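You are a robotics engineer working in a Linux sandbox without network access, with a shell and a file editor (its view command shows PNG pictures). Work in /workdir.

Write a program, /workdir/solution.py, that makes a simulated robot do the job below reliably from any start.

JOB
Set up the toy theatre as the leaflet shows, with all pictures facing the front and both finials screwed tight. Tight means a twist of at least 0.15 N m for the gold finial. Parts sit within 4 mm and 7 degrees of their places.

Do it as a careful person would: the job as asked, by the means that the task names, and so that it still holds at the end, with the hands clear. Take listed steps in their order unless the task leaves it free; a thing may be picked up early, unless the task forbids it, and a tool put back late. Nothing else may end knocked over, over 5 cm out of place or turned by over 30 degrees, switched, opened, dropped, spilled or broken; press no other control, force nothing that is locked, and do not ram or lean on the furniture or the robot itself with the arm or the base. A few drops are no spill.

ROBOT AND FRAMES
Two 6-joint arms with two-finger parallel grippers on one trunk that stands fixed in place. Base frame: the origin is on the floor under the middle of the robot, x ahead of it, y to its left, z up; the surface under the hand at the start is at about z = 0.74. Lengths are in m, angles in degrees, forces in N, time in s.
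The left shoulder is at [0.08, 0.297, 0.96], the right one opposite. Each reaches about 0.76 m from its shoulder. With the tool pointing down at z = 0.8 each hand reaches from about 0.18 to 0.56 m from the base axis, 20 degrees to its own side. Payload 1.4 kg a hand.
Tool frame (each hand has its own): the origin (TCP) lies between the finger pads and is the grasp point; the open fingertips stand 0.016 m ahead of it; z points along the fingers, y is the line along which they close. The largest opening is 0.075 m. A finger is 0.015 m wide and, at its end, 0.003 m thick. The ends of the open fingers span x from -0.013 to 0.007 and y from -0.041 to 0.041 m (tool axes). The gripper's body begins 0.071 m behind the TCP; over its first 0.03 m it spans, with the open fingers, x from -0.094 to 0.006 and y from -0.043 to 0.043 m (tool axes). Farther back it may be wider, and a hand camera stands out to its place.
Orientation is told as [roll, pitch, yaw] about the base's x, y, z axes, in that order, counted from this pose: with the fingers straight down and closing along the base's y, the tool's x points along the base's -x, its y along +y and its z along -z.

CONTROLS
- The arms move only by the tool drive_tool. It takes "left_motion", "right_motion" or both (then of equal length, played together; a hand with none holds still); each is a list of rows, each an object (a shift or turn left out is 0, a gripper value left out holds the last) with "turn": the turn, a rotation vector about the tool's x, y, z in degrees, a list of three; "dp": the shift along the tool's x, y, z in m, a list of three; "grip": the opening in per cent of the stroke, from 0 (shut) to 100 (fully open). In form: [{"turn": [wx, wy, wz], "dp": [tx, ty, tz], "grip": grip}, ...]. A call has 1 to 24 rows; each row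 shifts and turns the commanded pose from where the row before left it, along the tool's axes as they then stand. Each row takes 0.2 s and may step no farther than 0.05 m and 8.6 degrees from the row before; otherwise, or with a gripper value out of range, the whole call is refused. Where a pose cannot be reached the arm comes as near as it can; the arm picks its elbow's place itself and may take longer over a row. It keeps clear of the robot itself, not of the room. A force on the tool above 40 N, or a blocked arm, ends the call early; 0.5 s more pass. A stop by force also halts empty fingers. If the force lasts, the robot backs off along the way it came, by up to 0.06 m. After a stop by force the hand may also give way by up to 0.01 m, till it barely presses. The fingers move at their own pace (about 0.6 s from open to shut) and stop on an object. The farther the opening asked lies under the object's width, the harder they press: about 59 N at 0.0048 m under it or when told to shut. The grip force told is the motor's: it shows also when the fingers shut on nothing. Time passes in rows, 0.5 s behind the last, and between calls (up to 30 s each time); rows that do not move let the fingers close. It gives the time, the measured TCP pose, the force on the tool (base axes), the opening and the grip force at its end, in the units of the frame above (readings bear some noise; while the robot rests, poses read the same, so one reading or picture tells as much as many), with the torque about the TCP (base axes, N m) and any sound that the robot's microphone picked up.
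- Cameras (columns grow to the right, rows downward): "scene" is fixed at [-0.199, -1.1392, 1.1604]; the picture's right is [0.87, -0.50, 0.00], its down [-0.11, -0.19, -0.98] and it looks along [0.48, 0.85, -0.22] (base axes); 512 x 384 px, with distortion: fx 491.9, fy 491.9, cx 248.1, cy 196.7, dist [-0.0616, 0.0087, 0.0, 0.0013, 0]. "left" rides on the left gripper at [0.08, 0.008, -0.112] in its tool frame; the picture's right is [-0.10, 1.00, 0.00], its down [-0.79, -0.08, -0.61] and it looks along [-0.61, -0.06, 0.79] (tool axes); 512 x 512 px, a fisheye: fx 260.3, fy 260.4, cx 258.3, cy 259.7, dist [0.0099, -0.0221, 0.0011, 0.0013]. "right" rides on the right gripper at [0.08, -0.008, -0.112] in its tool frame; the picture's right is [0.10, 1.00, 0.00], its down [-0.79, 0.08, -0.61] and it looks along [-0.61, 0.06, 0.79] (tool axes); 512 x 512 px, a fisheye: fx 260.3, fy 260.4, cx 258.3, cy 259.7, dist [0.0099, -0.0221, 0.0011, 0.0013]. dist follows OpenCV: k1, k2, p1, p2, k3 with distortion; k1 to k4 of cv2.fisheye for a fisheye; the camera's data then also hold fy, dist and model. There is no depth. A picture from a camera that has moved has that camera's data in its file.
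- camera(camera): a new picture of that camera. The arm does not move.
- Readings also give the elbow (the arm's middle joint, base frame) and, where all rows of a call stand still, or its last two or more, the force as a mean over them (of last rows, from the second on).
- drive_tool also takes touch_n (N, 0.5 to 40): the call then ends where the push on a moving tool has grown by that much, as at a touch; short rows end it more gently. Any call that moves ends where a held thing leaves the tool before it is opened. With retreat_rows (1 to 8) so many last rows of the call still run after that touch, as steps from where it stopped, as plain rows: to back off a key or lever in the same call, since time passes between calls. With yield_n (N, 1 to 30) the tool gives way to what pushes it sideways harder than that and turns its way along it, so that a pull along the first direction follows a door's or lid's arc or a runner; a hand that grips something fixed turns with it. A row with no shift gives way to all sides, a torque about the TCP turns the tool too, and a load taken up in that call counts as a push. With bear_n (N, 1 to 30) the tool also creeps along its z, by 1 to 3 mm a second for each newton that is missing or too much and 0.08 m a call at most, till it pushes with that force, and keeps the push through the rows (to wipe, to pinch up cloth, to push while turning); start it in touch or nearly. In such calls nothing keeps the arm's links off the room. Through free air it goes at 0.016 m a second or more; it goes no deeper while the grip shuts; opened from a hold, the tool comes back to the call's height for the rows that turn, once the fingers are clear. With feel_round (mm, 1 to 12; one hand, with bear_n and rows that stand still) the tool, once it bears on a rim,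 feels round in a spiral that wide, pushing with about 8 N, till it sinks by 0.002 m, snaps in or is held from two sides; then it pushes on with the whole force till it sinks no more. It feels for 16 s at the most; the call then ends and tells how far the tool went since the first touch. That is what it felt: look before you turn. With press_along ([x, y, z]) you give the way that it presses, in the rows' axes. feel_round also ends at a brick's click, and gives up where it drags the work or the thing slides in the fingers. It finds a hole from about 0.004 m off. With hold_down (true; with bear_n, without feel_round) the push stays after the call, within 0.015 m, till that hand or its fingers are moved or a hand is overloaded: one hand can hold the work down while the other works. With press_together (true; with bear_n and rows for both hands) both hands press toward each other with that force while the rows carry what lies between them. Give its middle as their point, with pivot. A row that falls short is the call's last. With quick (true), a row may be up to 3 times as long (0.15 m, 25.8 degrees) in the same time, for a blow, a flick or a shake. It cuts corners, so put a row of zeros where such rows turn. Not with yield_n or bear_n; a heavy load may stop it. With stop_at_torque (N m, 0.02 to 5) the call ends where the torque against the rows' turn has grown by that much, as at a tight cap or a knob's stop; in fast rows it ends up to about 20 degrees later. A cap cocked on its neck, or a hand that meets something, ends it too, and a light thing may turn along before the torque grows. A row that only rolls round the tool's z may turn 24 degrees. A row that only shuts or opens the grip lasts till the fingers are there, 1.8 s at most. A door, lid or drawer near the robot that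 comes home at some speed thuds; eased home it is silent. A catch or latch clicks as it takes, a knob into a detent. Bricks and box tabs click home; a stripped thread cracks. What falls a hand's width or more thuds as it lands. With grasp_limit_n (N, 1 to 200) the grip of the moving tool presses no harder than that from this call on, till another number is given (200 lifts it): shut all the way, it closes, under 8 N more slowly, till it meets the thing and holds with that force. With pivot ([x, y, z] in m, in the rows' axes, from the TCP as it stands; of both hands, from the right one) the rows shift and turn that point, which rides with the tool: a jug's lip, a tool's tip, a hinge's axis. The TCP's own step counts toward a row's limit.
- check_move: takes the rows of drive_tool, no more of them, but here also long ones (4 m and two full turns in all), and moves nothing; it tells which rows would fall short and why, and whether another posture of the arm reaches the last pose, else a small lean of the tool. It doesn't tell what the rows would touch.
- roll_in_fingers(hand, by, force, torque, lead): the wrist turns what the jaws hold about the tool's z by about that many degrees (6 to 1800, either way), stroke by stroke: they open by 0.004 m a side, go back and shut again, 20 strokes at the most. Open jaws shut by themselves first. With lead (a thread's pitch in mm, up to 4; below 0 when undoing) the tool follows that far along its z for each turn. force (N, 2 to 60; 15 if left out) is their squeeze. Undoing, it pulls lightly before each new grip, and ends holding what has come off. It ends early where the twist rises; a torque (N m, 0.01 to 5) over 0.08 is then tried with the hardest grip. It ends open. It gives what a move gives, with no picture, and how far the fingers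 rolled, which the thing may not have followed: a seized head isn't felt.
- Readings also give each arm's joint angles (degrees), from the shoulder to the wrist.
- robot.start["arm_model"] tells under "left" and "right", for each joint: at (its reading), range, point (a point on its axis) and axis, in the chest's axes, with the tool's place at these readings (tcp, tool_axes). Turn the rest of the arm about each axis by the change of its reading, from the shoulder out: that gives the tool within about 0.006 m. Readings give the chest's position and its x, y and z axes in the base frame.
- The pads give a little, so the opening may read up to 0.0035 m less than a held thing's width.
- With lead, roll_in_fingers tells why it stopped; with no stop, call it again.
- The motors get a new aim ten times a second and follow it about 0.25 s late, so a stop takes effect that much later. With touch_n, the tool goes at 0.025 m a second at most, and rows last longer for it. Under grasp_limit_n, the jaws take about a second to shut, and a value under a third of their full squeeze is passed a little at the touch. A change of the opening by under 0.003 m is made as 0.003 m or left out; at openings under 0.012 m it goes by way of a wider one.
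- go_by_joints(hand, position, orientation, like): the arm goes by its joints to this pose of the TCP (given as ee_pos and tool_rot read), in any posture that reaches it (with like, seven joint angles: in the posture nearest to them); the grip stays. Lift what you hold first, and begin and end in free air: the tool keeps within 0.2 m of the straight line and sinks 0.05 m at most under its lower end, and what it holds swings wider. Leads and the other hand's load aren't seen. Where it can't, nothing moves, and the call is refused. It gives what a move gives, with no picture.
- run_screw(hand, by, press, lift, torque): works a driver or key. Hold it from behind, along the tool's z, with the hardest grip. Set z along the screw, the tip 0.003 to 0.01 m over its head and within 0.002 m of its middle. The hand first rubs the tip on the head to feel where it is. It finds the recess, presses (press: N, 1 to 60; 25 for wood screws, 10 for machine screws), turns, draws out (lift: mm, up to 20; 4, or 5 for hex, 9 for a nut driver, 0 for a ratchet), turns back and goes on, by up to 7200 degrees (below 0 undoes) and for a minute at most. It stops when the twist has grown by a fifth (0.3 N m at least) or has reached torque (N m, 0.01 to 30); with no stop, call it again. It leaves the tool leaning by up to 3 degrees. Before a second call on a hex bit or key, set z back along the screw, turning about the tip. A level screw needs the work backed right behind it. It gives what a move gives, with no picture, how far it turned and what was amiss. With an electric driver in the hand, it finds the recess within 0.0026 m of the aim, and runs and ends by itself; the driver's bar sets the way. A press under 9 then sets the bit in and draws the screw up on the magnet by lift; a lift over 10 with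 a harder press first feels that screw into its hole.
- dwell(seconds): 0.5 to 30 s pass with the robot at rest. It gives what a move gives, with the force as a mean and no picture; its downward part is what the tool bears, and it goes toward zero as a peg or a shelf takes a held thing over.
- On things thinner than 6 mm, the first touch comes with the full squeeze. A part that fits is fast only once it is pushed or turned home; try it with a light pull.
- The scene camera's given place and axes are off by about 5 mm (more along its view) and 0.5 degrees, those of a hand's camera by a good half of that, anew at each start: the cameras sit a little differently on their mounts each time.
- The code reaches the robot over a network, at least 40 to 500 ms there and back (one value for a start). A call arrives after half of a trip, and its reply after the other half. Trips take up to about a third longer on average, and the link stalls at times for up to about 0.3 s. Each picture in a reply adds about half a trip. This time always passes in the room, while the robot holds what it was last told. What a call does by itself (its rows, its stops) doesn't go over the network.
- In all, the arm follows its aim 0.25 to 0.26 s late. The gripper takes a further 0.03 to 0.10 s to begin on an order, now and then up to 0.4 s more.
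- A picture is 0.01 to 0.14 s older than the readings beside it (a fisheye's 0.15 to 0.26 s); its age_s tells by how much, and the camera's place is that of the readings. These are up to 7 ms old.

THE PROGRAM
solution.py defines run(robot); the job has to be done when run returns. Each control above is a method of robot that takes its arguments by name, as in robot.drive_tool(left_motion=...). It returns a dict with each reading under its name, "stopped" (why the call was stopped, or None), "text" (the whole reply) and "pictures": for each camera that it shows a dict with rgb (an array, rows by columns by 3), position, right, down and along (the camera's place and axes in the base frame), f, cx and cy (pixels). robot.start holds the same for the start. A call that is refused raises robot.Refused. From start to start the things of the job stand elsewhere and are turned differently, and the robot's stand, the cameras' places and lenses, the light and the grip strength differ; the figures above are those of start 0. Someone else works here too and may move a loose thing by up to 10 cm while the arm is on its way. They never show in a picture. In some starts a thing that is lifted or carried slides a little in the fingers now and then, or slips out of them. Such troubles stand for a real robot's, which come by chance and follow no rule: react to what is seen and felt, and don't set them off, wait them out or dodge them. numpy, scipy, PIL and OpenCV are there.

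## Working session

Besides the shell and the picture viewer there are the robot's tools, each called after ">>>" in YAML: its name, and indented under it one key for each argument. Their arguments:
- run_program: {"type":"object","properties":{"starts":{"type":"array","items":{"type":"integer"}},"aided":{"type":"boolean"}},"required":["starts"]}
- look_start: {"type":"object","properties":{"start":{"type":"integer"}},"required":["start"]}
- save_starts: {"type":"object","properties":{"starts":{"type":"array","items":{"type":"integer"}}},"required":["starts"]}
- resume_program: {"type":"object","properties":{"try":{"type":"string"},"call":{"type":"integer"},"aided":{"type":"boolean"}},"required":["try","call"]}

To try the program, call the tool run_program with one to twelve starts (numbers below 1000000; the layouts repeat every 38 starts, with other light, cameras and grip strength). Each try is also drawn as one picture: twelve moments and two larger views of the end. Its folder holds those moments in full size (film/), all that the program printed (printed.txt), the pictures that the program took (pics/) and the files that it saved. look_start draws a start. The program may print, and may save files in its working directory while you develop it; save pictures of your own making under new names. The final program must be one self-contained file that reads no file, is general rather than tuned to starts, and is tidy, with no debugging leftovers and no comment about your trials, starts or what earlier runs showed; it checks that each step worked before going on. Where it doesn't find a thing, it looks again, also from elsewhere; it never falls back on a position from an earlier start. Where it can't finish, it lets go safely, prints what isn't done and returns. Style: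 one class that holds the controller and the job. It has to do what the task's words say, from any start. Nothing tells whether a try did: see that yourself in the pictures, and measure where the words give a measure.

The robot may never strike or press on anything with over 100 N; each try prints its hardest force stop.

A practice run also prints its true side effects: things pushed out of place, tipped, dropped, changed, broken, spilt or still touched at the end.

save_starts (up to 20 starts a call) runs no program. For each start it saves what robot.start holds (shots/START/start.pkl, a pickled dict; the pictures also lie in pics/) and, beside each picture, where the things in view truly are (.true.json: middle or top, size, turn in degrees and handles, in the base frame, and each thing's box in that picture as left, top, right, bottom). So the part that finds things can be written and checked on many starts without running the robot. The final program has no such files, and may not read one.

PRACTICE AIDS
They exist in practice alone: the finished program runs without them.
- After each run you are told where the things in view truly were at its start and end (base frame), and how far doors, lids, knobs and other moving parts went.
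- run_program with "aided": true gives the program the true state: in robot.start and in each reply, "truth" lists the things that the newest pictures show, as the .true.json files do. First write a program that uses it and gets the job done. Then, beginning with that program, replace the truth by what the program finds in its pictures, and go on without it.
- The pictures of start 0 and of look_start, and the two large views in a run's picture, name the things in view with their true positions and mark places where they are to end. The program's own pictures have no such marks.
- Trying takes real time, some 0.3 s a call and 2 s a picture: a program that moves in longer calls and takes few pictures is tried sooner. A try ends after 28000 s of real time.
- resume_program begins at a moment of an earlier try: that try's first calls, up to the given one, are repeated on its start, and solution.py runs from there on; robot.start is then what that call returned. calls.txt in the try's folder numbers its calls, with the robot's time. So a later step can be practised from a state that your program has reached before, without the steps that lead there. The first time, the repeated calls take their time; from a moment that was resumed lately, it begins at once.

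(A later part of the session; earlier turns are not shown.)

```bash
cd /workdir/dev; cat job.py
```

```text
from plan import *


# ---------------------------------------------------------------- the controller and the job

HANDOVER_COST = 2.0


class TheatreBuilder:
    def __init__(self, robot):
        self.robot = robot
        self.chance = np.random.default_rng(0)
        self.hands = [make_hand(name, robot.start) for name in ('left', 'right')]
        self.left, self.right = self.hands
        self.board = frame('board', None, pose((0.6, 0, TABLE_HEIGHT + 24 * MM)), board_model())
        self.stage = frame('stage', self.board, pose(), stage_model())
        self.table = frame('table', self.board, pose(), table_model())
        self.parts = make_parts()
        self.optics = {}

    def other(self, hand):
        return self.right if hand is self.left else self.left

    def nodes(self):
        return [self.board, self.stage, self.table] + [part for part in self.parts if part.parent is not None]

    # ------------------------------------------------------------ moving

    def call(self, control, **arguments):
        reply = getattr(self.robot, control)(**arguments)
        for hand in self.hands:
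            take_readings(hand, reply)
        return reply

    def drive(self, hand, aims, **options):
        """Commands the hand through these poses; says why it stopped short, if it did."""
        rows = []
        for aim in aims:
            step = twist_to(hand.aim, aim)
            shift, turn = step[:3].round(4), (step[3:] / DEG).round(2)
            rows.append({'dp': shift.tolist(), 'turn': turn.tolist()})
            hand.aim = nudge(hand.aim, np.r_[shift, turn * DEG])
        for start in range(0, len(rows), 24):
            reply = self.call('drive_tool', **{hand.name + '_motion': rows[start:start + 24]}, **options)
            if reply['stopped']:
                hand.aim = hand.read
                return reply['stopped']

    def glide(self, hand, aim, step, **options):
        """Moves the command along a straight line and lets the arm settle."""
        twist = twist_to(hand.aim, aim)
        count = int(max(length(twist[:3]) / step, length(twist[3:]) / (step * 4))) + 1
        return self.drive(hand, nudge(hand.aim, np.r_[1:count + 1, count][:, None] / count * twist), **options)

    def move(self, hand, goal, step=0.006):
        """Moves the tool along a straight line to a true pose, leading each joint by its friction."""
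        joints, lags = joints_for(hand, goal)[0], lags_of(hand)
        pace = np.clip((joints - hand.joints) / (0.15 * DEG), -1, 1)
        return self.glide(hand, to_links(hand, joints + pace * JOINT_LAGS + (1 - np.abs(pace)) * lags).tool, step)

    def set_opening(self, hand, opening):
        self.call('drive_tool', **{hand.name + '_motion': [{'grip': float(np.clip(opening / 0.075, 0, 1) * 100)}]})

    def room(self, without=()):
        """What the arms have to keep clear of."""
        skins = [apply(world(node), node.model.skin) for node in self.nodes()
                 if node is not self.table and not any(node is each for each in (*without, *(h.held for h in self.hands)))]
        skin = np.concatenate(skins)
        return Thing(board=self.board.pose, things=cKDTree(skin[skin[:, 2] > TABLE_HEIGHT + 5 * MM], balanced_tree=False))

    def balls(self, hand):
        """Balls that fill the gripper and what it holds."""
        return gripper_balls(hand.opening, apply(inverse(hand.tool.pose) @ world(hand.held), hand.held.model.skin)
                             if hand.held else ())

    def body(self, hand):
        return arm_balls(hand, hand.joints[None], hand.tool.pose[None], self.balls(hand))

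    def route(self, hand, goal):
        """Joint angles along a free way to the true pose; None if there is none."""
        room, gripper, other = self.room(), self.balls(hand), self.body(self.other(hand))
        ends = np.array([hand.joints, joints_for(hand, goal)[0]])
        tips = true_tool(hand, ends)[:, :3, 3]

        def gaps(joints):
            balls = arm_balls(hand, joints, true_tool(hand, joints), gripper)
            return np.minimum(gaps_in(room, *balls), gaps_between(*balls, other) - 0.012)

        end_gaps = gaps(ends)

        def free(joints):
            near = end_gaps + 0.3 * cdist(true_tool(hand, joints)[:, :3, 3], tips) - 1.5 * MM
            return gaps(joints) > np.minimum(0.02, near.min(1))

        def between(first, second):
            return np.linspace(first, second, int(length((second - first) * JOINT_LEVERS) / 0.01) + 3)

        stops = ends
        blocked = set()
        for wander in (0, 0.05, 0.08, 0.12, 0.16):
            if wander:
                tools = true_tool(hand, ends[0] + np.clip(self.chance.uniform(-0.3, 1.3, (150, 1)), 0, 1) * (ends[1] - ends[0]))
                tools = nudge(tools, np.c_[np.zeros((150, 3)), self.chance.normal(0, 3 * wander, (150, 3))])
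                tools[:, :3, 3] += self.chance.normal((-0.3, 0, 1), 0.7, (150, 3)) * wander
                joints, spare = joints_for(hand, tools)
                joints = joints[spare > 3 * DEG][:50]
                stops = np.r_[stops, joints[free(joints)]] if len(joints) else stops
            costs = cdist(stops * JOINT_LEVERS, stops * JOINT_LEVERS) + 0.03
            for first, second in blocked:
                costs[first, second] = costs[second, first] = 0
            for _ in range(60):
                way, before = [1], dijkstra(costs, indices=0, return_predecessors=True)[1]
                while way[0] > 0:
                    way.insert(0, before[way[0]])
                if way[0] < 0:
                    break
                legs = [(first, second, between(stops[first], stops[second])) for first, second in zip(way, way[1:])]
                closed = next(((first, second) for first, second, joints in legs
                               if not (free(joints[1::4]).all() and free(joints).all())), None)
                if closed is None:
                    return np.concatenate([joints for _, _, joints in legs])
                blocked.add(closed)
                costs[closed] = costs[closed[::-1]] = 0

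    def travel(self, hand, goal):
        """Takes the tool round all known things to a true pose; says whether it got there."""
        way = self.route(hand, goal)
        if way is None:
            return False
        steps = twist_to(*(to_links(hand, joints).tool for joints in (way[:-1], way[1:])))
        rows = np.r_[0, np.cumsum(np.max([length(steps[:, :3]) / 0.04, length(steps[:, 3:]) / (7.5 * DEG),
                                          np.abs(np.diff(way, axis=0)).max(1) / (9 * DEG)], 0) + 1e-9)]
        count = int(rows[-1]) + 3
        pace = np.minimum(1, 0.38 * np.minimum(np.arange(count) + 1, count - np.arange(count)))
        joints = np.array([np.interp(np.cumsum(pace) / pace.sum() * rows[-1], rows, angles) for angles in way.T]).T
        stopped = self.drive(hand, to_links(hand, joints).tool)
        hand.aim = to_links(hand, hand.joints + lags_of(hand, 4)).tool
        return not stopped

    # ------------------------------------------------------------ looking

    def view_of(self, hand, picture):
        blinds = [node for each in self.hands for node in (each.tool, *each.fingers)]
        self.optics[hand.name] = view = make_view(picture, hand.eye, blinds)
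        view.hand = hand
        return view

    def snap(self, hand):
        return self.view_of(hand, self.robot.camera(camera=hand.name)['pictures'][hand.name])

    def align(self, views, loose=(), stage_doubt=(0.5, 0.2)):
        """Fits the hands that took the views, the stage and the loose nodes (node, uncertainty) to the pictures.

        The result tells whether the pictures bore the fit out; if not, nothing is changed."""
        shift, turn = stage_doubt
        free = [(view.hand.tool, tool_doubt(view.hand)) for view in views]
        free += [(self.stage, spread(shift, turn)[:, [0, 1, 5]]), *loose]
        before = [node.pose for node, _ in free]
        wanted = [self.board, self.stage] + [node for node, _ in loose if node is not self.board]
        result = fit(views, self.nodes(), wanted, free)
        result.good = all(count > 80 and share > 0.45 for count, share in result.by_view)
        if not result.good:
            for (node, _), place in zip(free, before):
                node.pose = place
            return result
        for k, view in enumerate(views):
            own = slice(6 * k, 6 * k + 6)
            learn_errors(view.hand, free[k][1], result.values[own], result.covariance[own, own])
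        return result

    def keep(self, view):
        """The view as it stays when the hands move on."""
        return Thing(**{**vars(view), 'eye': frozen(view.eye), 'blinds': [frozen(node) for node in view.blinds]})

    def aim(self, hand, points, distance, elevation, apart=(), avoid=()):
        """Takes the hand to where its camera sees the points from about this distance and elevation.

        It prefers directions that differ from those of the cameras 'apart', and leaves room for the arms 'avoid'."""
        target = points.mean(0)
        azimuths, slopes, rolls, ups, sides = self.chance.uniform((-150, 15, -70, 8, -25), (150, 85, 70, 42, 25), (9000, 5)).T * DEG
        ranges = distance * (1 + self.chance.random(len(slopes)) ** 2)
        sights = spin(azimuths[:, None] * Z) @ spin(slopes[:, None] * Y)
        cameras = pose(target - ranges[:, None] * sights[:, :, 0], sights @ spin(rolls[:, None] * X)
                       @ spin(sides[:, None] * Z - ups[:, None] * Y) @ np.c_[Y, Z, X])
        tools = cameras @ inverse(hand.eye.pose)
        joints, spare = joints_for(hand, tools)
        costs = (((slopes - elevation) / (25 * DEG)) ** 2 + (np.hypot(ups - 22 * DEG, sides) / (25 * DEG)) ** 2
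                 + 0.3 * np.abs(rolls) + 4 * np.log(ranges / distance) + 1.5 * length((joints - hand.joints) * JOINT_LEVERS))
        for place in apart:
            costs += 2.5 * np.exp(-(length(sights[:, :, 0] - unit(target - place)) / 0.6) ** 2)
        order = np.argsort(costs)
        order = order[spare[order] > 5 * DEG]
        room, gripper, resting_at, offers = self.room(), self.balls(hand), hand.tool.pose, []
        lens = self.optics[hand.name]
        for some in np.split(order, range(30, len(order), 30)):
            if len(some) == 0 or len(offers) > 2 and costs[some[0]] > sorted(offers)[0][0]:
                break
            balls = arm_balls(hand, joints[some], tools[some], gripper)
            gaps = np.min([gaps_in(room, *balls)] + [gaps_between(*balls, arm) - 0.025
                                                      for arm in (self.body(self.other(hand)), *avoid)], 0)
            for k in some[gaps > 0.024]:
                hand.tool.pose = tools[k]
                pixels = project(lens, points)
                depths = look_along(lens, pixels, self.nodes())[2]
                seen = in_picture(lens, pixels, 15) & (depths > length(points - cameras[k, :3, 3]) - 0.025)
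                offers.append((costs[k] + 6 * (1 - seen.mean()), k))
        hand.tool.pose = resting_at
        return any(self.travel(hand, tools[k]) for _, k in sorted(offers)[:3])

    def look(self, hands, loose=(), stage_doubt=(0.5, 0.2)):
        """Takes pictures and fits the scene to them; a fit that fails is tried again with more doubt about the arms."""
        for _ in range(3):
            views = [self.snap(hand) for hand in hands]
            result = self.align(views, loose, stage_doubt)
            if result.good:
                break
            for hand in hands:
                hand.doubts = hand.doubts + np.diag(ERROR_SIZES ** 2) / 4
            stage_doubt = (stage_doubt[0] + 3, stage_doubt[1] + 1)
        result.views = [self.keep(view) for view in views]
        return result

    # ------------------------------------------------------------ finding things

    def lock_on_board(self, views):
        """Finds the board with the stage in the views; says whether it did."""
        floor = frame('floor', None, pose(TABLE_HEIGHT * Z), shape(box((150, 900), (-700, 700), (5, 6), 'table', exact=False)))
        patch = shape(box((-84, 84), (-114, 114), (0, 18), 'red', 'wood'), box((-120, 120), (-150, 150), (0, 0.1), 'board'))
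        guesses = [(score, place, view) for view in views
                   for score, place in suggest(backdrop(view, [floor]), patch, [Z], np.arange(-30, 31, 6) * DEG, 2)]
        before = self.board.pose
        for _, place, view in sorted(guesses, key=lambda each: -each[0]):
            self.board.pose = place @ pose(18 * MM * Z)
            for doubt in (2, 0.5):
                free = [(view.hand.tool, doubt * tool_doubt(view.hand)), (self.board, doubt * spread(10, 2.5)[:, [0, 1, 5]])]
                result = fit([view], self.nodes(), [self.board, self.stage], free)
            for hand in self.hands:
                hand.tool.pose = true_tool(hand, hand.joints)
            if result.share['stage'] > 0.55 and result.share['board'] > 0.45 and any(
                    self.align(some, [(self.board, spread(15, 2)[:, [0, 1, 5]])]).good for some in (views, [view])):
                return True
        self.board.pose = before
        return False

    def find_board(self):
        views = [self.view_of(hand, self.robot.start['pictures'][hand.name]) for hand in self.hands]
        for view in views:
            fit([view], view.hand.fingers, view.hand.fingers, [(view.eye, spread(3, 0.3))])
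        if self.lock_on_board(views):
            return True
        for hand in self.hands:
            self.set_opening(hand, 0)
        for x, y in ((0.33, 0.2), (0.38, 0.14), (0.27, 0.3)):
            for hand in self.hands:
                self.travel(hand, pose((x, y * hand.side, TABLE_HEIGHT + 0.24), spin(-15 * DEG * Y) @ TOOL_DOWN))
            if self.lock_on_board([self.snap(hand) for hand in self.hands]):
                return True
        return False

    def locate(self, parts, views):
        """Puts these parts where the views show them; returns those that they don't show."""
        usual = [(part, self.board.pose @ home) for part in parts for home in part.homes]
        last = [(part.guide, world(part)) for part in parts if part.parent is not None]
        for part in parts:
            part.parent = None
        known, missing = self.nodes(), list(parts)
        backs = [backdrop(view, known) for view in views]
        offers = [(*weigh(views, known, part.model, place), part) for part, place in usual]
        for first in {id(part.guide): part for part in parts}.values():
            seen = [weigh(views, known, guide, place) for guide, place in last if guide is first.guide]
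            for _, place in seen + sightings(backs, known, first.guide, first.ups)[:8]:
                offers += [(*reading, part) for part in parts if part.guide is first.guide
                           for reading in readings_of(views, known, part, place)]
        while offers:
            score, place, part = max(offers, key=lambda offer: offer[0])
            if score < 0.8:
                break
            part.parent, part.pose = self.board, inverse(self.board.pose) @ place
            missing = [each for each in missing if each is not part]
            offers = [(*weigh(views, self.nodes(), other.model, there), other)
                      if worth > 0.55 and length(there[:3, 3] - place[:3, 3]) < part.model.radius + other.model.radius
                      else (worth, there, other) for worth, there, other in offers
                      if other is not part and not clash(part, place, other, there)]
        return missing

    def scan(self, hand, xs, ys, apart=(), elevation=65 * DEG):
        """A view of this stretch of the board (mm), or none."""
        points = apply(self.board.pose, np.mgrid[xs[0]:xs[1]:5j, ys[0]:ys[1]:5j, -15:0:1j].reshape(3, -1).T * MM)
        if self.aim(hand, points, 0.3, elevation, [view.eye.pose[:3, 3] for view in apart]):
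            result = self.look([hand])
            if result.good:
                return result.views
        return []

    def survey(self):
        views = []
        for hand in self.hands:
            self.set_opening(hand, 0)
        for hand, xs, ys in ((self.right, (-190, 60), (-420, -160)), (self.right, (-20, 190), (-420, -160)),
                             (self.left, (-200, 150), (-200, 100))):
            views += self.scan(hand, xs, ys, views)
        return views

    # ------------------------------------------------------------ choosing holds

    def goal_costs(self, hand, part, grips):
        place = world(self.stage) @ part.place
        slants = np.arccos(np.clip(-(place @ grips.poses)[:, 2, 2], -1, 1))
        return grip_costs(hand, part, grips, place, self.room([part]), 4.5 * MM) + (slants / (50 * DEG)) ** 2

    def source_costs(self, hand, part, grips):
        """What each grip costs where the part lies, and its skew: a loose post rolls into line as the fingers shut."""
        loose = part.kind == 'post' and world(part)[2, 2] < 0.8
        angles = np.array([0, -12, 12, -24, 24] if loose else [0]) * DEG
        skews, room = turned(angles[:, None] * Z), self.room([part])
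        costs = np.array([grip_costs(hand, part, grips, world(part), room, 7 * MM, skew) + (angle / (18 * DEG)) ** 2
                          for skew, angle in zip(skews, angles)])
        return costs.min(0), skews[costs.argmin(0)]

    def meeting(self, part, giver, taker):
        """A pose in the air at which the part can pass from one hold to the other; None if there is none."""
        if not holds_agree(giver, taker, part.model):
            return None
        axes = Rotation.random(12000, random_state=self.chance).as_matrix()
        spot = np.array([min(0.36, self.board.pose[0, 3] - 0.12), self.board.pose[1, 3] / 2, TABLE_HEIGHT + 0.13])
        strays = self.chance.normal((0, 0, 0.03), (0.04, 0.06, 0.04), (len(axes), 3))
        places = pose(spot + strays - axes @ (giver.pose[:3, 3] + taker.pose[:3, 3]) / 2, axes)
        costs = length(strays) / 0.1
        for hold in (giver, taker):
            spare = to_joints(hold.hand, places @ hold.pose)[1]
            costs += np.where(spare > 10 * DEG, 3 * np.exp(-np.abs(spare) / (15 * DEG)), np.inf)
        room = self.room([part])
        for k in np.argsort(costs)[:min(25, np.isfinite(costs).sum())]:
            arms, gaps = [], []
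            for hold in (giver, taker):
                tools = places[k] @ hold.pose @ pose(np.array([0 * Z, -0.05 * Z]))
                joints, spare = joints_for(hold.hand, tools)
                load = apply(inverse(hold.pose), part.model.skin)
                gaps += [gaps_in(room, *arm_balls(hold.hand, joints, tools, gripper_balls(hold.width + 0.02, load))) - 0.02,
                         spare - 5 * DEG]
                arms.append(arm_balls(hold.hand, joints, tools, PALM_BALLS))
            if np.min(gaps) > 0 and min(gaps_between(*arms[0], arms[1]).min(), gaps_between(*arms[1], arms[0]).min()) > 0.015:
                return places[k]

    def plan(self, part):
        """The cheapest chain of holds that takes the part to the stage, and the poses at which it changes hands."""
        grips = part.grips = part.grips or make_grips(part)
        ends = {hand.name: self.goal_costs(hand, part, grips) for hand in self.hands}
        firsts = []
        for hand in self.hands:
            if hand.held is part:
                now = Thing(poses=inverse(part.pose)[None], widths=np.array([hand.width]), costs=np.zeros(1))
                firsts.append((shortlist(hand, now, now.costs, 1)[0], 0, self.goal_costs(hand, part, now)[0]))
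            elif part.parent is self.board:
                costs, skews = self.source_costs(hand, part, grips)
                for hold in shortlist(hand, grips, costs, 10) + shortlist(hand, grips, costs + ends[hand.name], 2):
                    hold.skew = skews[hold.index]
                    firsts.append((hold, costs[hold.index], ends[hand.name][hold.index] - grips.costs[hold.index]))
        lasts = {hand.name: shortlist(hand, grips, ends[hand.name], 12) for hand in self.hands}
        middles = {hand.name: shortlist(hand, grips, grips.costs + self.chance.random(len(grips.costs)), 40) for hand in self.hands}
        chains = []
        for first, cost, rest in firsts:
            own, other = first.hand.name, self.other(first.hand).name
            chains.append((cost + rest, [first]))
            chains += [(cost + HANDOVER_COST + ends[other][last.index], [first, last]) for last in lasts[other]]
            chains += [(cost + 2 * HANDOVER_COST + grips.costs[middle.index] + ends[own][last.index], [first, middle, last])
                       for middle in middles[other] for last in lasts[own][:4]]
        meetings = {}
        for cost, holds in sorted(chains, key=lambda chain: chain[0]):
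            if cost == np.inf:
                break
            for giver, taker in zip(holds, holds[1:]):
                if (id(giver), id(taker)) not in meetings:
                    meetings[id(giver), id(taker)] = self.meeting(part, giver, taker)
                taker.meeting = meetings[id(giver), id(taker)]
                if taker.meeting is None:
                    break
            else:
                return cost, holds
        return np.inf, []

    # ------------------------------------------------------------ handling

    def park(self, hand):
        return any(self.travel(hand, pose((x, y * hand.side, TABLE_HEIGHT + z), TOOL_DOWN))
                   for x, y, z in ((0.27, 0.36, 0.23), (0.22, 0.45, 0.2)))

    def reach(self, hand, goal):
        """Takes the tool to a true pose; the other hand makes way if it has to."""
        other = self.other(hand)
        there = arm_balls(hand, joints_for(hand, goal[None])[0], goal[None], self.balls(hand))
        if other.held is None and gaps_between(*there, self.body(other))[0] < 0.04:
            self.park(other)
        if not (self.travel(hand, goal) or other.held is None and self.park(other) and self.travel(hand, goal)):
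            raise RuntimeError(f'the {hand.name} hand finds no free way')

    def standoff(self, hand, goal, way, without=()):
        """How far the tool has to go from this pose in this direction to be clear of everything."""
        distances = np.arange(0.03, 0.125, 0.01)
        tools = shifted(goal, distances[:, None] * way)
        joints, spare = joints_for(hand, tools)
        gaps = gaps_in(self.room(without), *arm_balls(hand, joints, tools, self.balls(hand)))
        return distances[np.argmax(np.cumprod((spare > 2 * DEG) & (gaps > 0)) * np.minimum(gaps, 0.018) - 0.02 * distances)]

    def withdraw(self, hand, way):
        self.move(hand, shifted(hand.tool.pose, self.standoff(hand, hand.tool.pose, way) * way))

    def doubt(self, part, hands, scale):
        """How far the part may be from where it was last seen."""
        if any(part is hand.held for hand in self.hands):
            slip = scale if any(part is not hand.held for hand in hands) else 0.15
            return spread_about(part, (1.5 * slip, 0.4, 1.5 * slip), (0.8, 2.5 * slip, 0.8), world(part.parent))
        if part.kind in ('cutout', 'post') and world(part)[2, 2] > 0.98:
            return spread_about(part, 0.5 * scale, scale * np.array([1.5 if part.kind == 'post' else 0.4, 2, 0.7]), world(part))
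        return spread_about(part, 1.5 * scale, 2 * scale)

    def watch(self, part, hands, scale=1):
        """Looks at the part and brings its pose up to date."""
        result = self.look(hands, [(part, self.doubt(part, hands, scale))])
        if not result.good:
            raise RuntimeError(f"the {part.name} isn't seen where it should be")
        return result

    def grasp(self, part, hold):
        """Shuts the hand on the part, which is its load from then on."""
        hand = hold.hand
        self.set_opening(hand, 0)
        if abs(hand.opening - hold.width + MM) > 2.5 * MM + 0.1 * hold.width:
            raise RuntimeError(f'the fingers missed the {part.name}')
        slide = twist_to(hold.pose, inverse(world(part)) @ hand.tool.pose) * (1, 0, 1, 0, 1, 0)
        part.parent, part.pose = hand.tool, inverse(nudge(hold.pose, slide))
        hand.held, hand.width = part, hold.width

    def close_in(self, part, hold, grip, way, start, hands):
        """Brings the open hand from this distance to its hold on the part, looking as it goes, and shuts it."""
        def short_of(distance):
            goal = world(part) @ grip
            return shifted(goal, distance * way(goal))

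        hand = hold.hand
        self.reach(hand, short_of(start))
        for distance in (*np.arange(start - 0.02, 0.012, -0.025), 0):
            self.watch(part, hands)
            self.move(hand, short_of(distance))
        self.watch(part, hands)
        if length(hand.tool.pose[:3, 3] - short_of(0)[:3, 3]) > 2 * MM:
            self.move(hand, short_of(0))
        self.grasp(part, hold)

    def pick(self, part, hold):
        hand, goal = hold.hand, world(part) @ hold.skew @ hold.pose
        self.set_opening(hand, hold.width + 14 * MM)
        self.close_in(part, hold, hold.skew @ hold.pose, way_out, self.standoff(hand, goal, way_out(goal)), [hand])
        self.withdraw(hand, Z)

    def hand_over(self, part, giver, hold):
        self.reach(giver, hold.meeting @ inverse(part.pose))
        self.set_opening(hold.hand, hold.width + 0.02)
        self.close_in(part, hold, hold.pose, lambda tool: -tool[:3, 2], 0.05, self.hands)
        giver.held = None
        self.set_opening(giver, giver.width + 0.02)
        self.move(giver, giver.tool.pose @ pose(-0.05 * Z))

    def let_go(self, hand, parent):
        attach(hand.held, parent)
        hand.held = None
        self.set_opening(hand, hand.width + 9 * MM)

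    def misses(self, part):
        """How far the part's feet are from their places, in the stage's axes."""
        return apply(inverse(world(self.stage)) @ world(part), part.feet) - apply(part.place, part.feet)

    def above(self, part, height):
        """The pose of the tool that holds the part at this height over its place."""
        return shifted(world(self.stage) @ part.place, height * Z) @ inverse(part.pose)

    def peck(self, part, hand, hands):
        """Sets the part lightly on its opening till it sinks in, and learns from each miss; says whether it did."""
        bias = np.zeros(3)
        for attempt in range(14):
            self.move(hand, self.above(part, part.depth + 7 * MM), 0.004)
            if attempt % 4 == 0:
                self.watch(part, hands)
            self.move(hand, shifted(self.above(part, part.depth - 3.5 * MM), bias), 0.002)
            self.watch(part, hands)
            misses = self.misses(part)
            if misses[:, 2].max() < part.depth - 1.5 * MM:
                return True
            bias = 0.8 * bias - 0.5 * world(self.stage)[:3, :3] @ np.clip(misses.mean(0) * (1, 1, 0), -2 * MM, 2 * MM)
        return False

    def place(self, part, hand):
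        watcher = self.other(hand)
        goal = self.above(part, part.depth)
        self.reach(hand, shifted(goal, self.standoff(hand, goal, Z) * Z))
        self.watch(part, [hand])
        self.set_opening(watcher, 0)
        points = np.r_[apply(world(self.stage) @ part.place, part.feet) + part.depth * Z, apply(world(part), part.model.skin[::200])]
        hands = [hand, watcher] if self.aim(watcher, points, 0.19, 35 * DEG, [world(hand.eye)[:3, 3]]) else [hand]
        self.watch(part, hands, 2)
        while self.misses(part)[:, 2].min() > part.depth + 0.035:
            self.move(hand, self.above(part, self.misses(part)[:, 2].min() - 0.022))
            self.watch(part, hands)
        if not self.peck(part, hand, hands):
            raise RuntimeError(f"the {part.name} doesn't go in")
        for press in (4, 8, 14):
            self.move(hand, self.above(part, -press * MM), 0.002)
            self.watch(part, hands)
            if self.misses(part)[:, 2].max() < 1.2 * MM:
                break
        self.move(hand, self.above(part, 0), 0.002)
        self.let_go(hand, self.stage)
        self.withdraw(hand, way_out(hand.tool.pose))
        self.watch(part, hands)

    def install(self, part):
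        cost, holds = self.plan(part)
        if not holds:
            raise RuntimeError(f'no hand can take the {part.name} to its place')
        self.pick(part, holds[0])
        for giver, taker in zip(holds, holds[1:]):
            self.hand_over(part, giver.hand, taker)
        self.place(part, holds[-1].hand)

    def build(self):
        if not self.find_board():
            return
        for part in self.parts:
            if part.homes:
                part.parent, part.pose = self.board, part.homes[0]
        self.views = self.survey()
        self.locate(self.parts[7:], self.views)
        for part in self.parts[:9]:
            self.install(part)


def run(robot):
    TheatreBuilder(robot).build()
```

```bash
cd /workdir/dev; cat kit.py arm.py
```

```text
from see import *


# ---------------------------------------------------------------- the kit (mm)
# Stage axes: origin in the middle of its top, x away from the audience, y to the audience's left, z up.
# The board's axes are those that the stage has where it is delivered.

SLOTS = {  # the slot in the stage (x, y, length) and the rack on the board (x, y)
    'flower bank': ((-50, 0, 84), (-137, 250)),
    'creature': ((-26, -2, 52), (-83, 250)),
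    'pine tree': ((-2, -72, 20), (-27, 200)),
    'oak tree': ((-2, 58, 28), (-27, 300)),
    'tower': ((22, -42, 38), (-30, -285)),
    'mountain': ((46, 0, 110), (31, 250)),
    'night sky': ((70, 0, 140), (89, 250)),
}
POST_HOLES = {'left post': (-70, 100), 'right post': (-70, -100)}


def around(middle, half):
    return middle - half, middle + half


def stage_model():
    openings = [(x, y, 2.2, length / 2) for (x, y, length), _ in SLOTS.values()]
    openings += [(x, y, 5.1, 5.1) for x, y in POST_HOLES.values()]
    return shape(box((-84, 84), (-114, 114), (-18, 0), 'red', 'wood'),
                 *[box(around(x, a), around(y, b), (0, 0.02), 'hole') for x, y, a, b in openings])


def board_model():
    solids = [box((-175, 125), (-380, 380), (-24, -18), 'board')]
    solids += [box((-85, 35), around(y, 4), (-18, 0), 'rack', 'wood') for y in (-374, 374)]
    for (_, _, length), (x, y) in SLOTS.values():
        solids += [box(around(x, 8), around(y, length / 2 + 8), (-18, -8), 'rack', 'wood'),
                   box(around(x, 2.4), around(y, length / 2), (-8, -7.98), 'rock')]
    for y in (-230, -320):
        solids += [box(around(75, 11), around(y, 11), (-18, -6), 'rack', 'wood'),
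                   box(around(75, 5.1), around(y, 5.1), (-6, -5.98), 'rock')]
    solids += [box(around(x, 6), (-181, -162), (-18, 2), 'rack', 'wood') for x in (-95, 45)]
    return shape(*solids, pitch=4 * MM)


def table_model():
    return shape(box((-230, 600), (-800, 800), (-50, -24), 'table', exact=False))


def mirrored(*half):
    """A whole outline from the y, z pairs of its left half."""
    half = np.reshape(half, (-1, 2))
    return np.r_[half, (half[::-1] * (-1, 1))[half[::-1, 0] != 0]]


CUTOUTS = {  # painted patches as y, z pairs from the middle of the tab's lower edge
    'flower bank': [('green', (70, 10, 69, 22, 65, 30, 56, 35, 47, 33, 40.5, 26, 35, 29.5, 26, 31, 18, 29, 13, 24.5,
                               7, 28, 0, 29, -8, 28, -14, 24.5, -19, 30, -28, 32, -36, 30, -41, 27, -46, 34, -55, 37,
                               -64, 33, -69, 23, -70, 10))],
    'creature': [('ply', (21, 17, 21.5, 34.5, 27, 37, 30, 44, 29.5, 52, 24, 57, 28, 63, 34, 64, 34, 72, 44, 73, 45.5, 79,
                          30, 87.5, 26.5, 88, 22, 99, 18.5, 88, 15, 85, 12, 77, 6, 85, -4, 88.5, -18, 89, -14.5, 75, -9, 73.5,
                          -9, 66, -14.5, 66, -17, 62, -30.5, 66, -26.5, 77, -28.5, 86, -37.5, 90, -45, 86, -47.5, 78, -37, 60,
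                          -30, 55, -29.5, 44, -24, 35, -21, 17)),
                 ('bark', mirrored(37, 10, 32, 17)),
                 ('teal', (19, 17, 21, 34.5, 10.5, 34.5, 12, 17)),
                 ('teal', (25, 41, 25, 55, -17, 56, -18, 60.5, -29, 62, -33, 68, -38.5, 68, -34, 59, -25, 55, -29, 48, -28, 41,
                           -23, 35.5, -23.5, 29, -19.5, 17, -12, 17, -12, 23, -6.5, 31, -7, 34.5, -16, 35.5, -5, 40, 12, 42)),
                 ('purple', (11.5, 56, 10.5, 71, 5, 83, -5, 87, -17, 88, -13, 76, -8, 74, -7.5, 56))],
    'pine tree': [('pine', mirrored(22.5, 28, 13, 48.3, 19.5, 48.3, 10.5, 68, 15.5, 68, 0, 107)),
                  ('bark', mirrored(15, 10, 6, 16, 6, 28))],
    'oak tree': [('orange', mirrored(0, 60, 9, 62.5, 21, 61, 30, 65.5, 34.5, 76, 33, 84, 29.5, 89, 29, 97, 24, 103.5,
                                     15, 106.5, 9, 112.5, 0, 115)),
                 ('bark', mirrored(20, 10, 9.5, 17, 7, 40, 9, 62))],
    'tower': [('rock', mirrored(27, 10, 23, 23, 14, 33)), ('wall', mirrored(14, 33, 14, 92)),
              ('red', mirrored(19, 92, 0, 127))],
    'mountain': [('purple', (90, 10, 90, 45, 72, 62, 56, 50, 30, 78, 8, 60, -18, 90, -50, 54, -69, 72, -90, 50, -90, 10))],
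    'night sky': [('dusk', mirrored(92, 10, 92, 75)), ('night', mirrored(92, 75, 92, 138))],
}


def cutout_model(name):
    """Origin in the middle of the tab's lower edge; the picture faces -x."""
    half = SLOTS[name][0][2] / 2 - 0.3
    patches = [('ply', mirrored(half - 1.5, 0, half, 1.5, half, 10))] + CUTOUTS[name]
    return shape(*[prism(outline, 0, -2 - 0.01 * layer, 2 - 0.01 * layer, 'ply', (paint, 'ply'))
                   for layer, (paint, outline) in enumerate(patches)])


def post_model(side):
    """Origin under the peg; the curtain is flush with the front and points to the middle of the stage."""
    curtain = np.array([(8, 13), (20.5, 13), (18.3, 40), (12.7, 61), (31.7, 121), (33.6, 146.5), (8, 146.5)])
    return shape(box((-8, 8), (-8, 8), (12, 146.5), 'gold'), box((-4.8, 4.8), (-4.8, 4.8), (0, 12), 'ply'),
                 loft(ring(3, 146.5, sides=8), ring(3, 165, sides=8), 'steel'),
                 prism(curtain * (-side, 1), 0, -8, -4, 'red'))


def arch_model():
    """Origin under the bar, midway between its holes; the fascia faces -x."""
    ys = np.linspace(0, 114, 13)
    hem = np.c_[ys, -11 - 5 * np.abs(np.sin(ys * np.pi / 38))]
    return shape(box((-10, 10), (-114, 114), (0, 8), 'red'),
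                 prism(mirrored(*hem.ravel(), 114, 8, 62, 8, 40, 15, 20, 28, 0, 33), 0, -14, -10, 'red'),
                 prism(ring(12.5, 0, (0, 13))[:, :2], 0, -14.02, -9.98, 'unknown', exact=False),
                 *[loft(ring(3.3, -0.02, (0, y), 8), ring(3.3, 8.02, (0, y), 8), 'hole') for y in (-100, 100)])


def finial_model():
    """Origin in the middle of its foot."""
    profile = [(12, 0), (12, 12), (5.5, 15.5), (8, 20.5), (4.4, 26)]
    return shape(*[loft(ring(*low), ring(*high), 'gold') for low, high in zip(profile, profile[1:])], pitch=2 * MM)


def make_parts():
    """The parts in the order of the leaflet.

    Each has its usual places on the board (homes) and its place on the stage. To be searched for, it has a
    shape (guide), the sides on which that can lie (ups), and the turns that it is easily mistaken by (mixups)."""
    def part(name, kind, model, homes, place, foot, depth, ups, guide=None, mixups=()):
        return Thing(name=name, kind=kind, model=model, homes=homes, place=place, ups=ups, guide=guide or model,
                     feet=np.outer((1, -1), foot * MM * Y), depth=depth * MM,
                     mixups=[np.eye(4), *mixups], parent=None, pose=None, grips=None, done=False)

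    def at(*place, turn=0):
        return pose(np.array(place) * MM, spin(turn * DEG * Z))

    column = shape(box((-8, 8), (-8, 8), (12, 146.5), 'gold'))
    turns = [end @ at(0, 0, 0, turn=turn) for end in (np.eye(4), pose(158.5 * MM * Z, TOOL_DOWN)) for turn in range(0, 360, 45)]
    parts = [part(name, 'cutout', cutout_model(name), [at(*rack, -18)], at(x, y, -10), width / 2, 10, [-X, X])
             for name, ((x, y, width), rack) in SLOTS.items()]
    parts += [part(name, 'post', post_model(np.sign(y)), [at(75, -275 + 45 * np.sign(y), -18)], at(x, y, -12), 5, 12, [X],
                   column, turns[1:]) for name, (x, y) in POST_HOLES.items()]
    parts += [part('arch', 'arch', arch_model(), [at(-25, -172, 2, turn=-90)], at(-70, 0, 134.5), 100, 18.5,
                   [spin(tilt * DEG * Y) @ Z for tilt in (-35, -90, 90, 150)])]
    finial = finial_model()
    parts += [part(name.replace('post', 'finial'), 'finial', finial, [], at(x, y, 142.5), 0, 10.5, [Z])
              for name, (x, y) in POST_HOLES.items()]
    return parts
from kit import *


# ---------------------------------------------------------------- the arms

UPPER_ARM, FOREARM, FOREARM_BEND, WRIST = 0.264, np.hypot(0.245, 0.06), np.arctan2(0.06, 0.245), 0.074
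TOOL_FROM_WRIST = np.array([0.044, 0, 0.1663])
JOINT_RANGES = DEG * np.array([(-140, -88, 2, -88, -88, -118), (140, 118, 175, 88, 88, 118)])
JOINT_LAGS = DEG * np.array([0.12, 0.45, 0.25, 0.3, 0.26, 0.25])  # how far friction keeps each joint behind its aim
JOINT_LEVERS = np.array([0.5, 0.5, 0.45, 0.3, 0.25, 0.15])
# A finger's sections (mm): z, y of its inner and its outer face, x of its slanted edge
FINGER = np.array([(16, 0, 2.5, -5), (5, 0, 4.6, -15), (-6, 0, 6.3, -23), (-20, 0.8, 11, -36), (-34, 2, 17, -60),
                   (-48, 3, 23, -94), (-58, 3, 24, -94)])


def to_joints(hand, tools):
    """The joint angles for tool poses, and how far they stay from the arm's limits (negative: out of reach)."""
    wrist = tools[..., :3, 3] - tools[..., :3, :3] @ TOOL_FROM_WRIST - hand.shoulder
    swing = np.arctan2(wrist[..., 1], wrist[..., 0])
    local = spin(-swing[..., None] * Z) @ tools[..., :3, :3]
    pitch = np.arctan2(local[..., 0, 2], local[..., 2, 2])
    local = spin(-pitch[..., None] * Y) @ local
    out, up = length(wrist[..., :2]) - 0.02 - WRIST * np.sin(pitch), wrist[..., 2] - WRIST * np.cos(pitch)
    span = np.hypot(out, up)
    bend = np.arccos(np.clip((span ** 2 - UPPER_ARM ** 2 - FOREARM ** 2) / (2 * UPPER_ARM * FOREARM), -1, 1))
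    lean = np.arctan2(out, up) - np.arctan2(FOREARM * np.sin(bend), UPPER_ARM + FOREARM * np.cos(bend))
    joints = np.stack([swing, lean, bend + FOREARM_BEND, (pitch - lean - bend - FOREARM_BEND + np.pi) % (2 * np.pi) - np.pi,
                       np.arctan2(local[..., 1, 2], local[..., 2, 2]), np.arctan2(local[..., 0, 1], local[..., 0, 0])], -1)
    spare = np.minimum(joints - JOINT_RANGES[0], JOINT_RANGES[1] - joints).min(-1)
    return joints, np.minimum(spare, 10 * (UPPER_ARM + FOREARM - span))


def to_links(hand, joints):
    """The tool's pose at these joint angles, and each joint's place and axis."""
    axes = np.array([Z, Y, Y, Y, -X, -Z])
    steps = np.array([hand.shoulder, 0.02 * X, UPPER_ARM * Z, (-0.06, 0, 0.245), WRIST * Z, 0 * Z])
    link, places, directions = np.eye(4), [], []
    for k in range(6):
        link = link @ pose(steps[k], spin(joints[..., k, None] * axes[k]))
        places.append(link[..., :3, 3])
        directions.append(link[..., :3, :3] @ axes[k])
    return Thing(tool=link @ pose(TOOL_FROM_WRIST), places=np.stack(places, -2), axes=np.stack(directions, -2))


def error_effects(hand, joints):
    """How each unknown of the arm's calibration shifts and turns the tool, in the tool's axes."""
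    links = to_links(hand, joints)
    tip, axes = links.tool[..., None, :3, 3], links.tool[..., :3, :3]
    masses = np.concatenate([links.places[..., 2:5, :], apply(links.tool, [(-0.04, 0, -0.1)]).reshape(tip.shape)], -2)
    levers = np.cross(masses[..., None, :, :] - links.places[..., :, None, :], -Z)
    beyond = np.array([(1, 1, 1, 1), (1, 1, 1, 1), (0, 1, 1, 1), (0, 0, 1, 1), (0, 0, 0, 1), (0, 0, 0, 1)])
    loads = np.einsum('...jmk,...jk,jm->...j', levers, links.axes, beyond * (1, 0.7, 0.3, 0.7)) / (1, 0.8, 0.4, 0.1, 0.05, 0.02)
    each = np.concatenate([np.cross(links.axes, tip - links.places) @ axes, links.axes @ axes], -1)
    stand = np.concatenate([np.concatenate([axes, 0 * axes], -1),
                            np.concatenate([np.cross(np.eye(3), tip - (0.45, 0, 0.75)) @ axes, axes], -1)], -2)
    effects = [each * factor[..., None] for factor in (joints ** 0, joints ** 0, loads, np.tanh(8 * loads))]
    return np.swapaxes(np.concatenate(effects + [stand, 0 * each + np.eye(6)], -2), -1, -2)


# The unknowns: each joint's passing play, offset, sag and play under load; the arm's stand; the tool's mount
ERROR_SIZES = np.r_[np.outer([0.35, 0.8, 0.5, 0.4], [1, 0.6, 0.6, 1, 1.3, 1.5]).ravel() * DEG, np.diag(spread((10, 10, 4), (0.3, 0.3, 1.2))),
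                    np.diag(spread(1.5, 1.7))]


def true_tool(hand, joints):
    return nudge(to_links(hand, joints).tool, error_effects(hand, joints) @ hand.errors)


def joints_for(hand, tools):
    """The joint readings at which the tool truly has these poses, and how far they stay from the limits."""
    joints, spare = to_joints(hand, tools)
    for _ in range(2):
        errors = error_effects(hand, joints) @ hand.errors
        joints, spare = to_joints(hand, tools @ inverse(nudge(np.eye(4), errors)))
    return joints, spare


def lags_of(hand, share=1):
    """How far the joints stand behind their aims, as far as this share of their friction accounts for it."""
    return np.clip(to_joints(hand, hand.aim)[0] - hand.joints, -share * JOINT_LAGS, share * JOINT_LAGS)


def tool_doubt(hand):
    """The uncertainty of the tool's true pose, as a matrix root."""
    effects = error_effects(hand, hand.joints)
    return np.linalg.cholesky(effects @ hand.doubts @ effects.T)


def learn_errors(hand, root, values, covariance):
    """Kalman step: a picture moved the tool by root @ values and left this share of its uncertainty."""
    gain = hand.doubts @ np.linalg.solve(root, error_effects(hand, hand.joints)).T
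    hand.errors = hand.errors + gain @ values
    hand.doubts = hand.doubts - gain @ (np.eye(6) - covariance) @ gain.T


def forget_play(hand, travel):
    """The joints' play changes as they move."""
    kept = np.r_[np.full(6, 0.95 * np.exp(-travel / 0.5)), np.full(len(ERROR_SIZES) - 6, 0.9998)]
    hand.errors = hand.errors * kept
    hand.doubts = hand.doubts * np.outer(kept, kept) + np.diag((1 - kept ** 2) * ERROR_SIZES ** 2)


def finger_model(side):
    rings = [np.array([(6, inner, z), (6, outer, z), (back, outer, z), (back, inner, z)]) * (1, side, 1)
             for z, inner, outer, back in FINGER]
    return shape(*[loft(first, second, 'hand', exact=second[0, 2] > -50) for first, second in zip(rings, rings[1:])])


def palm_model():
    return shape(box((-94, 7), (-45, 45), (-80, -56), 'hand', exact=False),
                 box((68, 92), (-18, 18), (-140, -122), 'hand', exact=False),
                 loft(ring(30, -80, (-44, 0), 8), ring(34, -270, (-44, 0), 8), 'hand', exact=False))


def make_hand(name, start):
    side = 1 if name == 'left' else -1
    tool = frame(name + ' hand', None, np.eye(4), palm_model())
    hand = Thing(name=name, side=side, shoulder=np.add(start['chest position'], (0.06, 0.3 * side, 0)), tool=tool,
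                 fingers=[frame(f'{name} finger {k}', tool, np.eye(4), finger_model(k)) for k in (1, -1)],
                 errors=0 * ERROR_SIZES, doubts=np.diag(ERROR_SIZES ** 2), joints=None, held=None)
    take_readings(hand, start)
    hand.aim = hand.read
    hand.eye = frame(name + ' camera', tool, inverse(hand.read) @ camera_pose(start['pictures'][name]))
    return hand


def camera_pose(picture):
    return pose(picture['position'], Rotation.from_matrix(np.c_[picture['right'], picture['down'], picture['along']]).as_matrix())


def take_readings(hand, reply):
    axes = Rotation.from_euler('xyz', reply[hand.name + '_tool_rot'], degrees=True).as_matrix() @ TOOL_DOWN
    hand.read, hand.opening = pose(reply[hand.name + '_ee_pos'], axes), reply[hand.name + '_width']
    hand.force, hand.torque = np.array(reply[hand.name + '_wrist_force']), np.array(reply[hand.name + '_ft_torque'])
    joints = to_joints(hand, hand.read)[0]
    if hand.joints is not None and length(joints - hand.joints) > 0.2 * DEG:
        forget_play(hand, length(joints - hand.joints))
    hand.joints, hand.tool.pose = joints, true_tool(hand, joints)
    for finger, side in zip(hand.fingers, (1, -1)):
        finger.pose = pose(side * hand.opening / 2 * Y)


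# ---------------------------------------------------------------- room to move

def finger_balls():
    """Balls (x, y, z, radius) that fill a finger."""
    balls, z = [], 13.8
    while z > -56:
        outer, back = (np.interp(-z, -FINGER[:, 0], FINGER[:, column]) for column in (2, 3))
        radius = max(2.2, 0.55 * outer)
        ends = 6 - 0.8 * radius, back + 0.8 * radius
        balls += [(x, outer / 2, z, radius) for x in np.linspace(*ends, int((ends[0] - ends[1]) / (1.7 * radius)) + 2)]
        z -= 1.7 * radius
    return np.array(balls) * MM


FINGER_BALLS = finger_balls()
PALM_BALLS = MM * np.array([(x, y, -70, 14) for x in np.linspace(-83, -4, 5) for y in np.linspace(-34, 34, 5)]
                           + [(-44, 0, z, 32) for z in (-105, -135, -165, -195)] + [(-84, 0, -93, 19)]
                           + [(x, 0, -114, 9) for x in (0, 20, 40, 58)] + [(80, y, -112, 18) for y in (-10, 10)])


def gripper_balls(opening, load=()):
    """Balls that fill the gripper and the points that it carries, in the tool's axes."""
    finger = FINGER_BALLS + (0, opening / 2, 0, 0)
    load = np.reshape(load, (-1, 3))
    load = load[thin_out(load, 7 * MM)]
    return np.r_[finger, finger * (1, -1, 1, 1), PALM_BALLS, np.c_[load, np.full(len(load), 1 * MM)]]


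def arm_balls(hand, joints, tools, gripper):
    """The middles and the radii of balls that fill the gripper and its arm."""
    links = to_links(hand, joints)
    elbow, bend, wrist = (links.places[:, k] for k in (2, 3, 4))
    arm = [wrist + 0.045 * links.axes[:, 4], (wrist + bend) / 2] + [bend + share * (elbow - bend) for share in np.linspace(0, 1, 6)]
    return np.concatenate([apply(tools, gripper[:, :3]), np.stack(arm, 1)], 1), np.r_[gripper[:, 3], 0.036, 0.038, [0.05] * 6]


def gaps_between(middles, radii, other):
    """For each set of balls, its least distance from another arm's balls."""
    others, sizes = other[0][0], other[1]
    gaps = np.full(len(middles), 1.0)
    for k in np.flatnonzero(cKDTree(others).query(middles, distance_upper_bound=0.16)[0].min(1) < 1):
        gaps[k] = (cdist(middles[k], others) - radii[:, None] - sizes).min()
    return gaps


def gaps_in(room, middles, radii, give=0):
    """For each set of balls, its least distance from the things, the table, the leaflet and the robot's trunk.

    The fingertips may come nearer to the table by 'give'."""
    x, y, z = np.moveaxis(apply(inverse(room.board), middles), -1, 0)
    floor = np.where((np.abs(x + 0.025) < 0.152) & (np.abs(y) < 0.382), -0.018, -0.024)
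    leaflet = np.maximum.reduce([0.175 + 0.25 * z - x, np.abs(y) - 0.31, z - 0.26])
    trunk = np.maximum(middles[..., 0] - 0.12, middles[..., 2] - 0.93)
    gaps = np.minimum.reduce([z - floor + give * (radii < 4 * MM), leaflet, trunk]) - radii
    for some in (radii <= 0.015, radii > 0.015):
        near = room.things.query(middles[:, some], distance_upper_bound=radii[some].max() + 0.025)[0]
        gaps[:, some] = np.minimum(gaps[:, some], near - radii[some])
    return gaps.min(1, initial=0.025)
```

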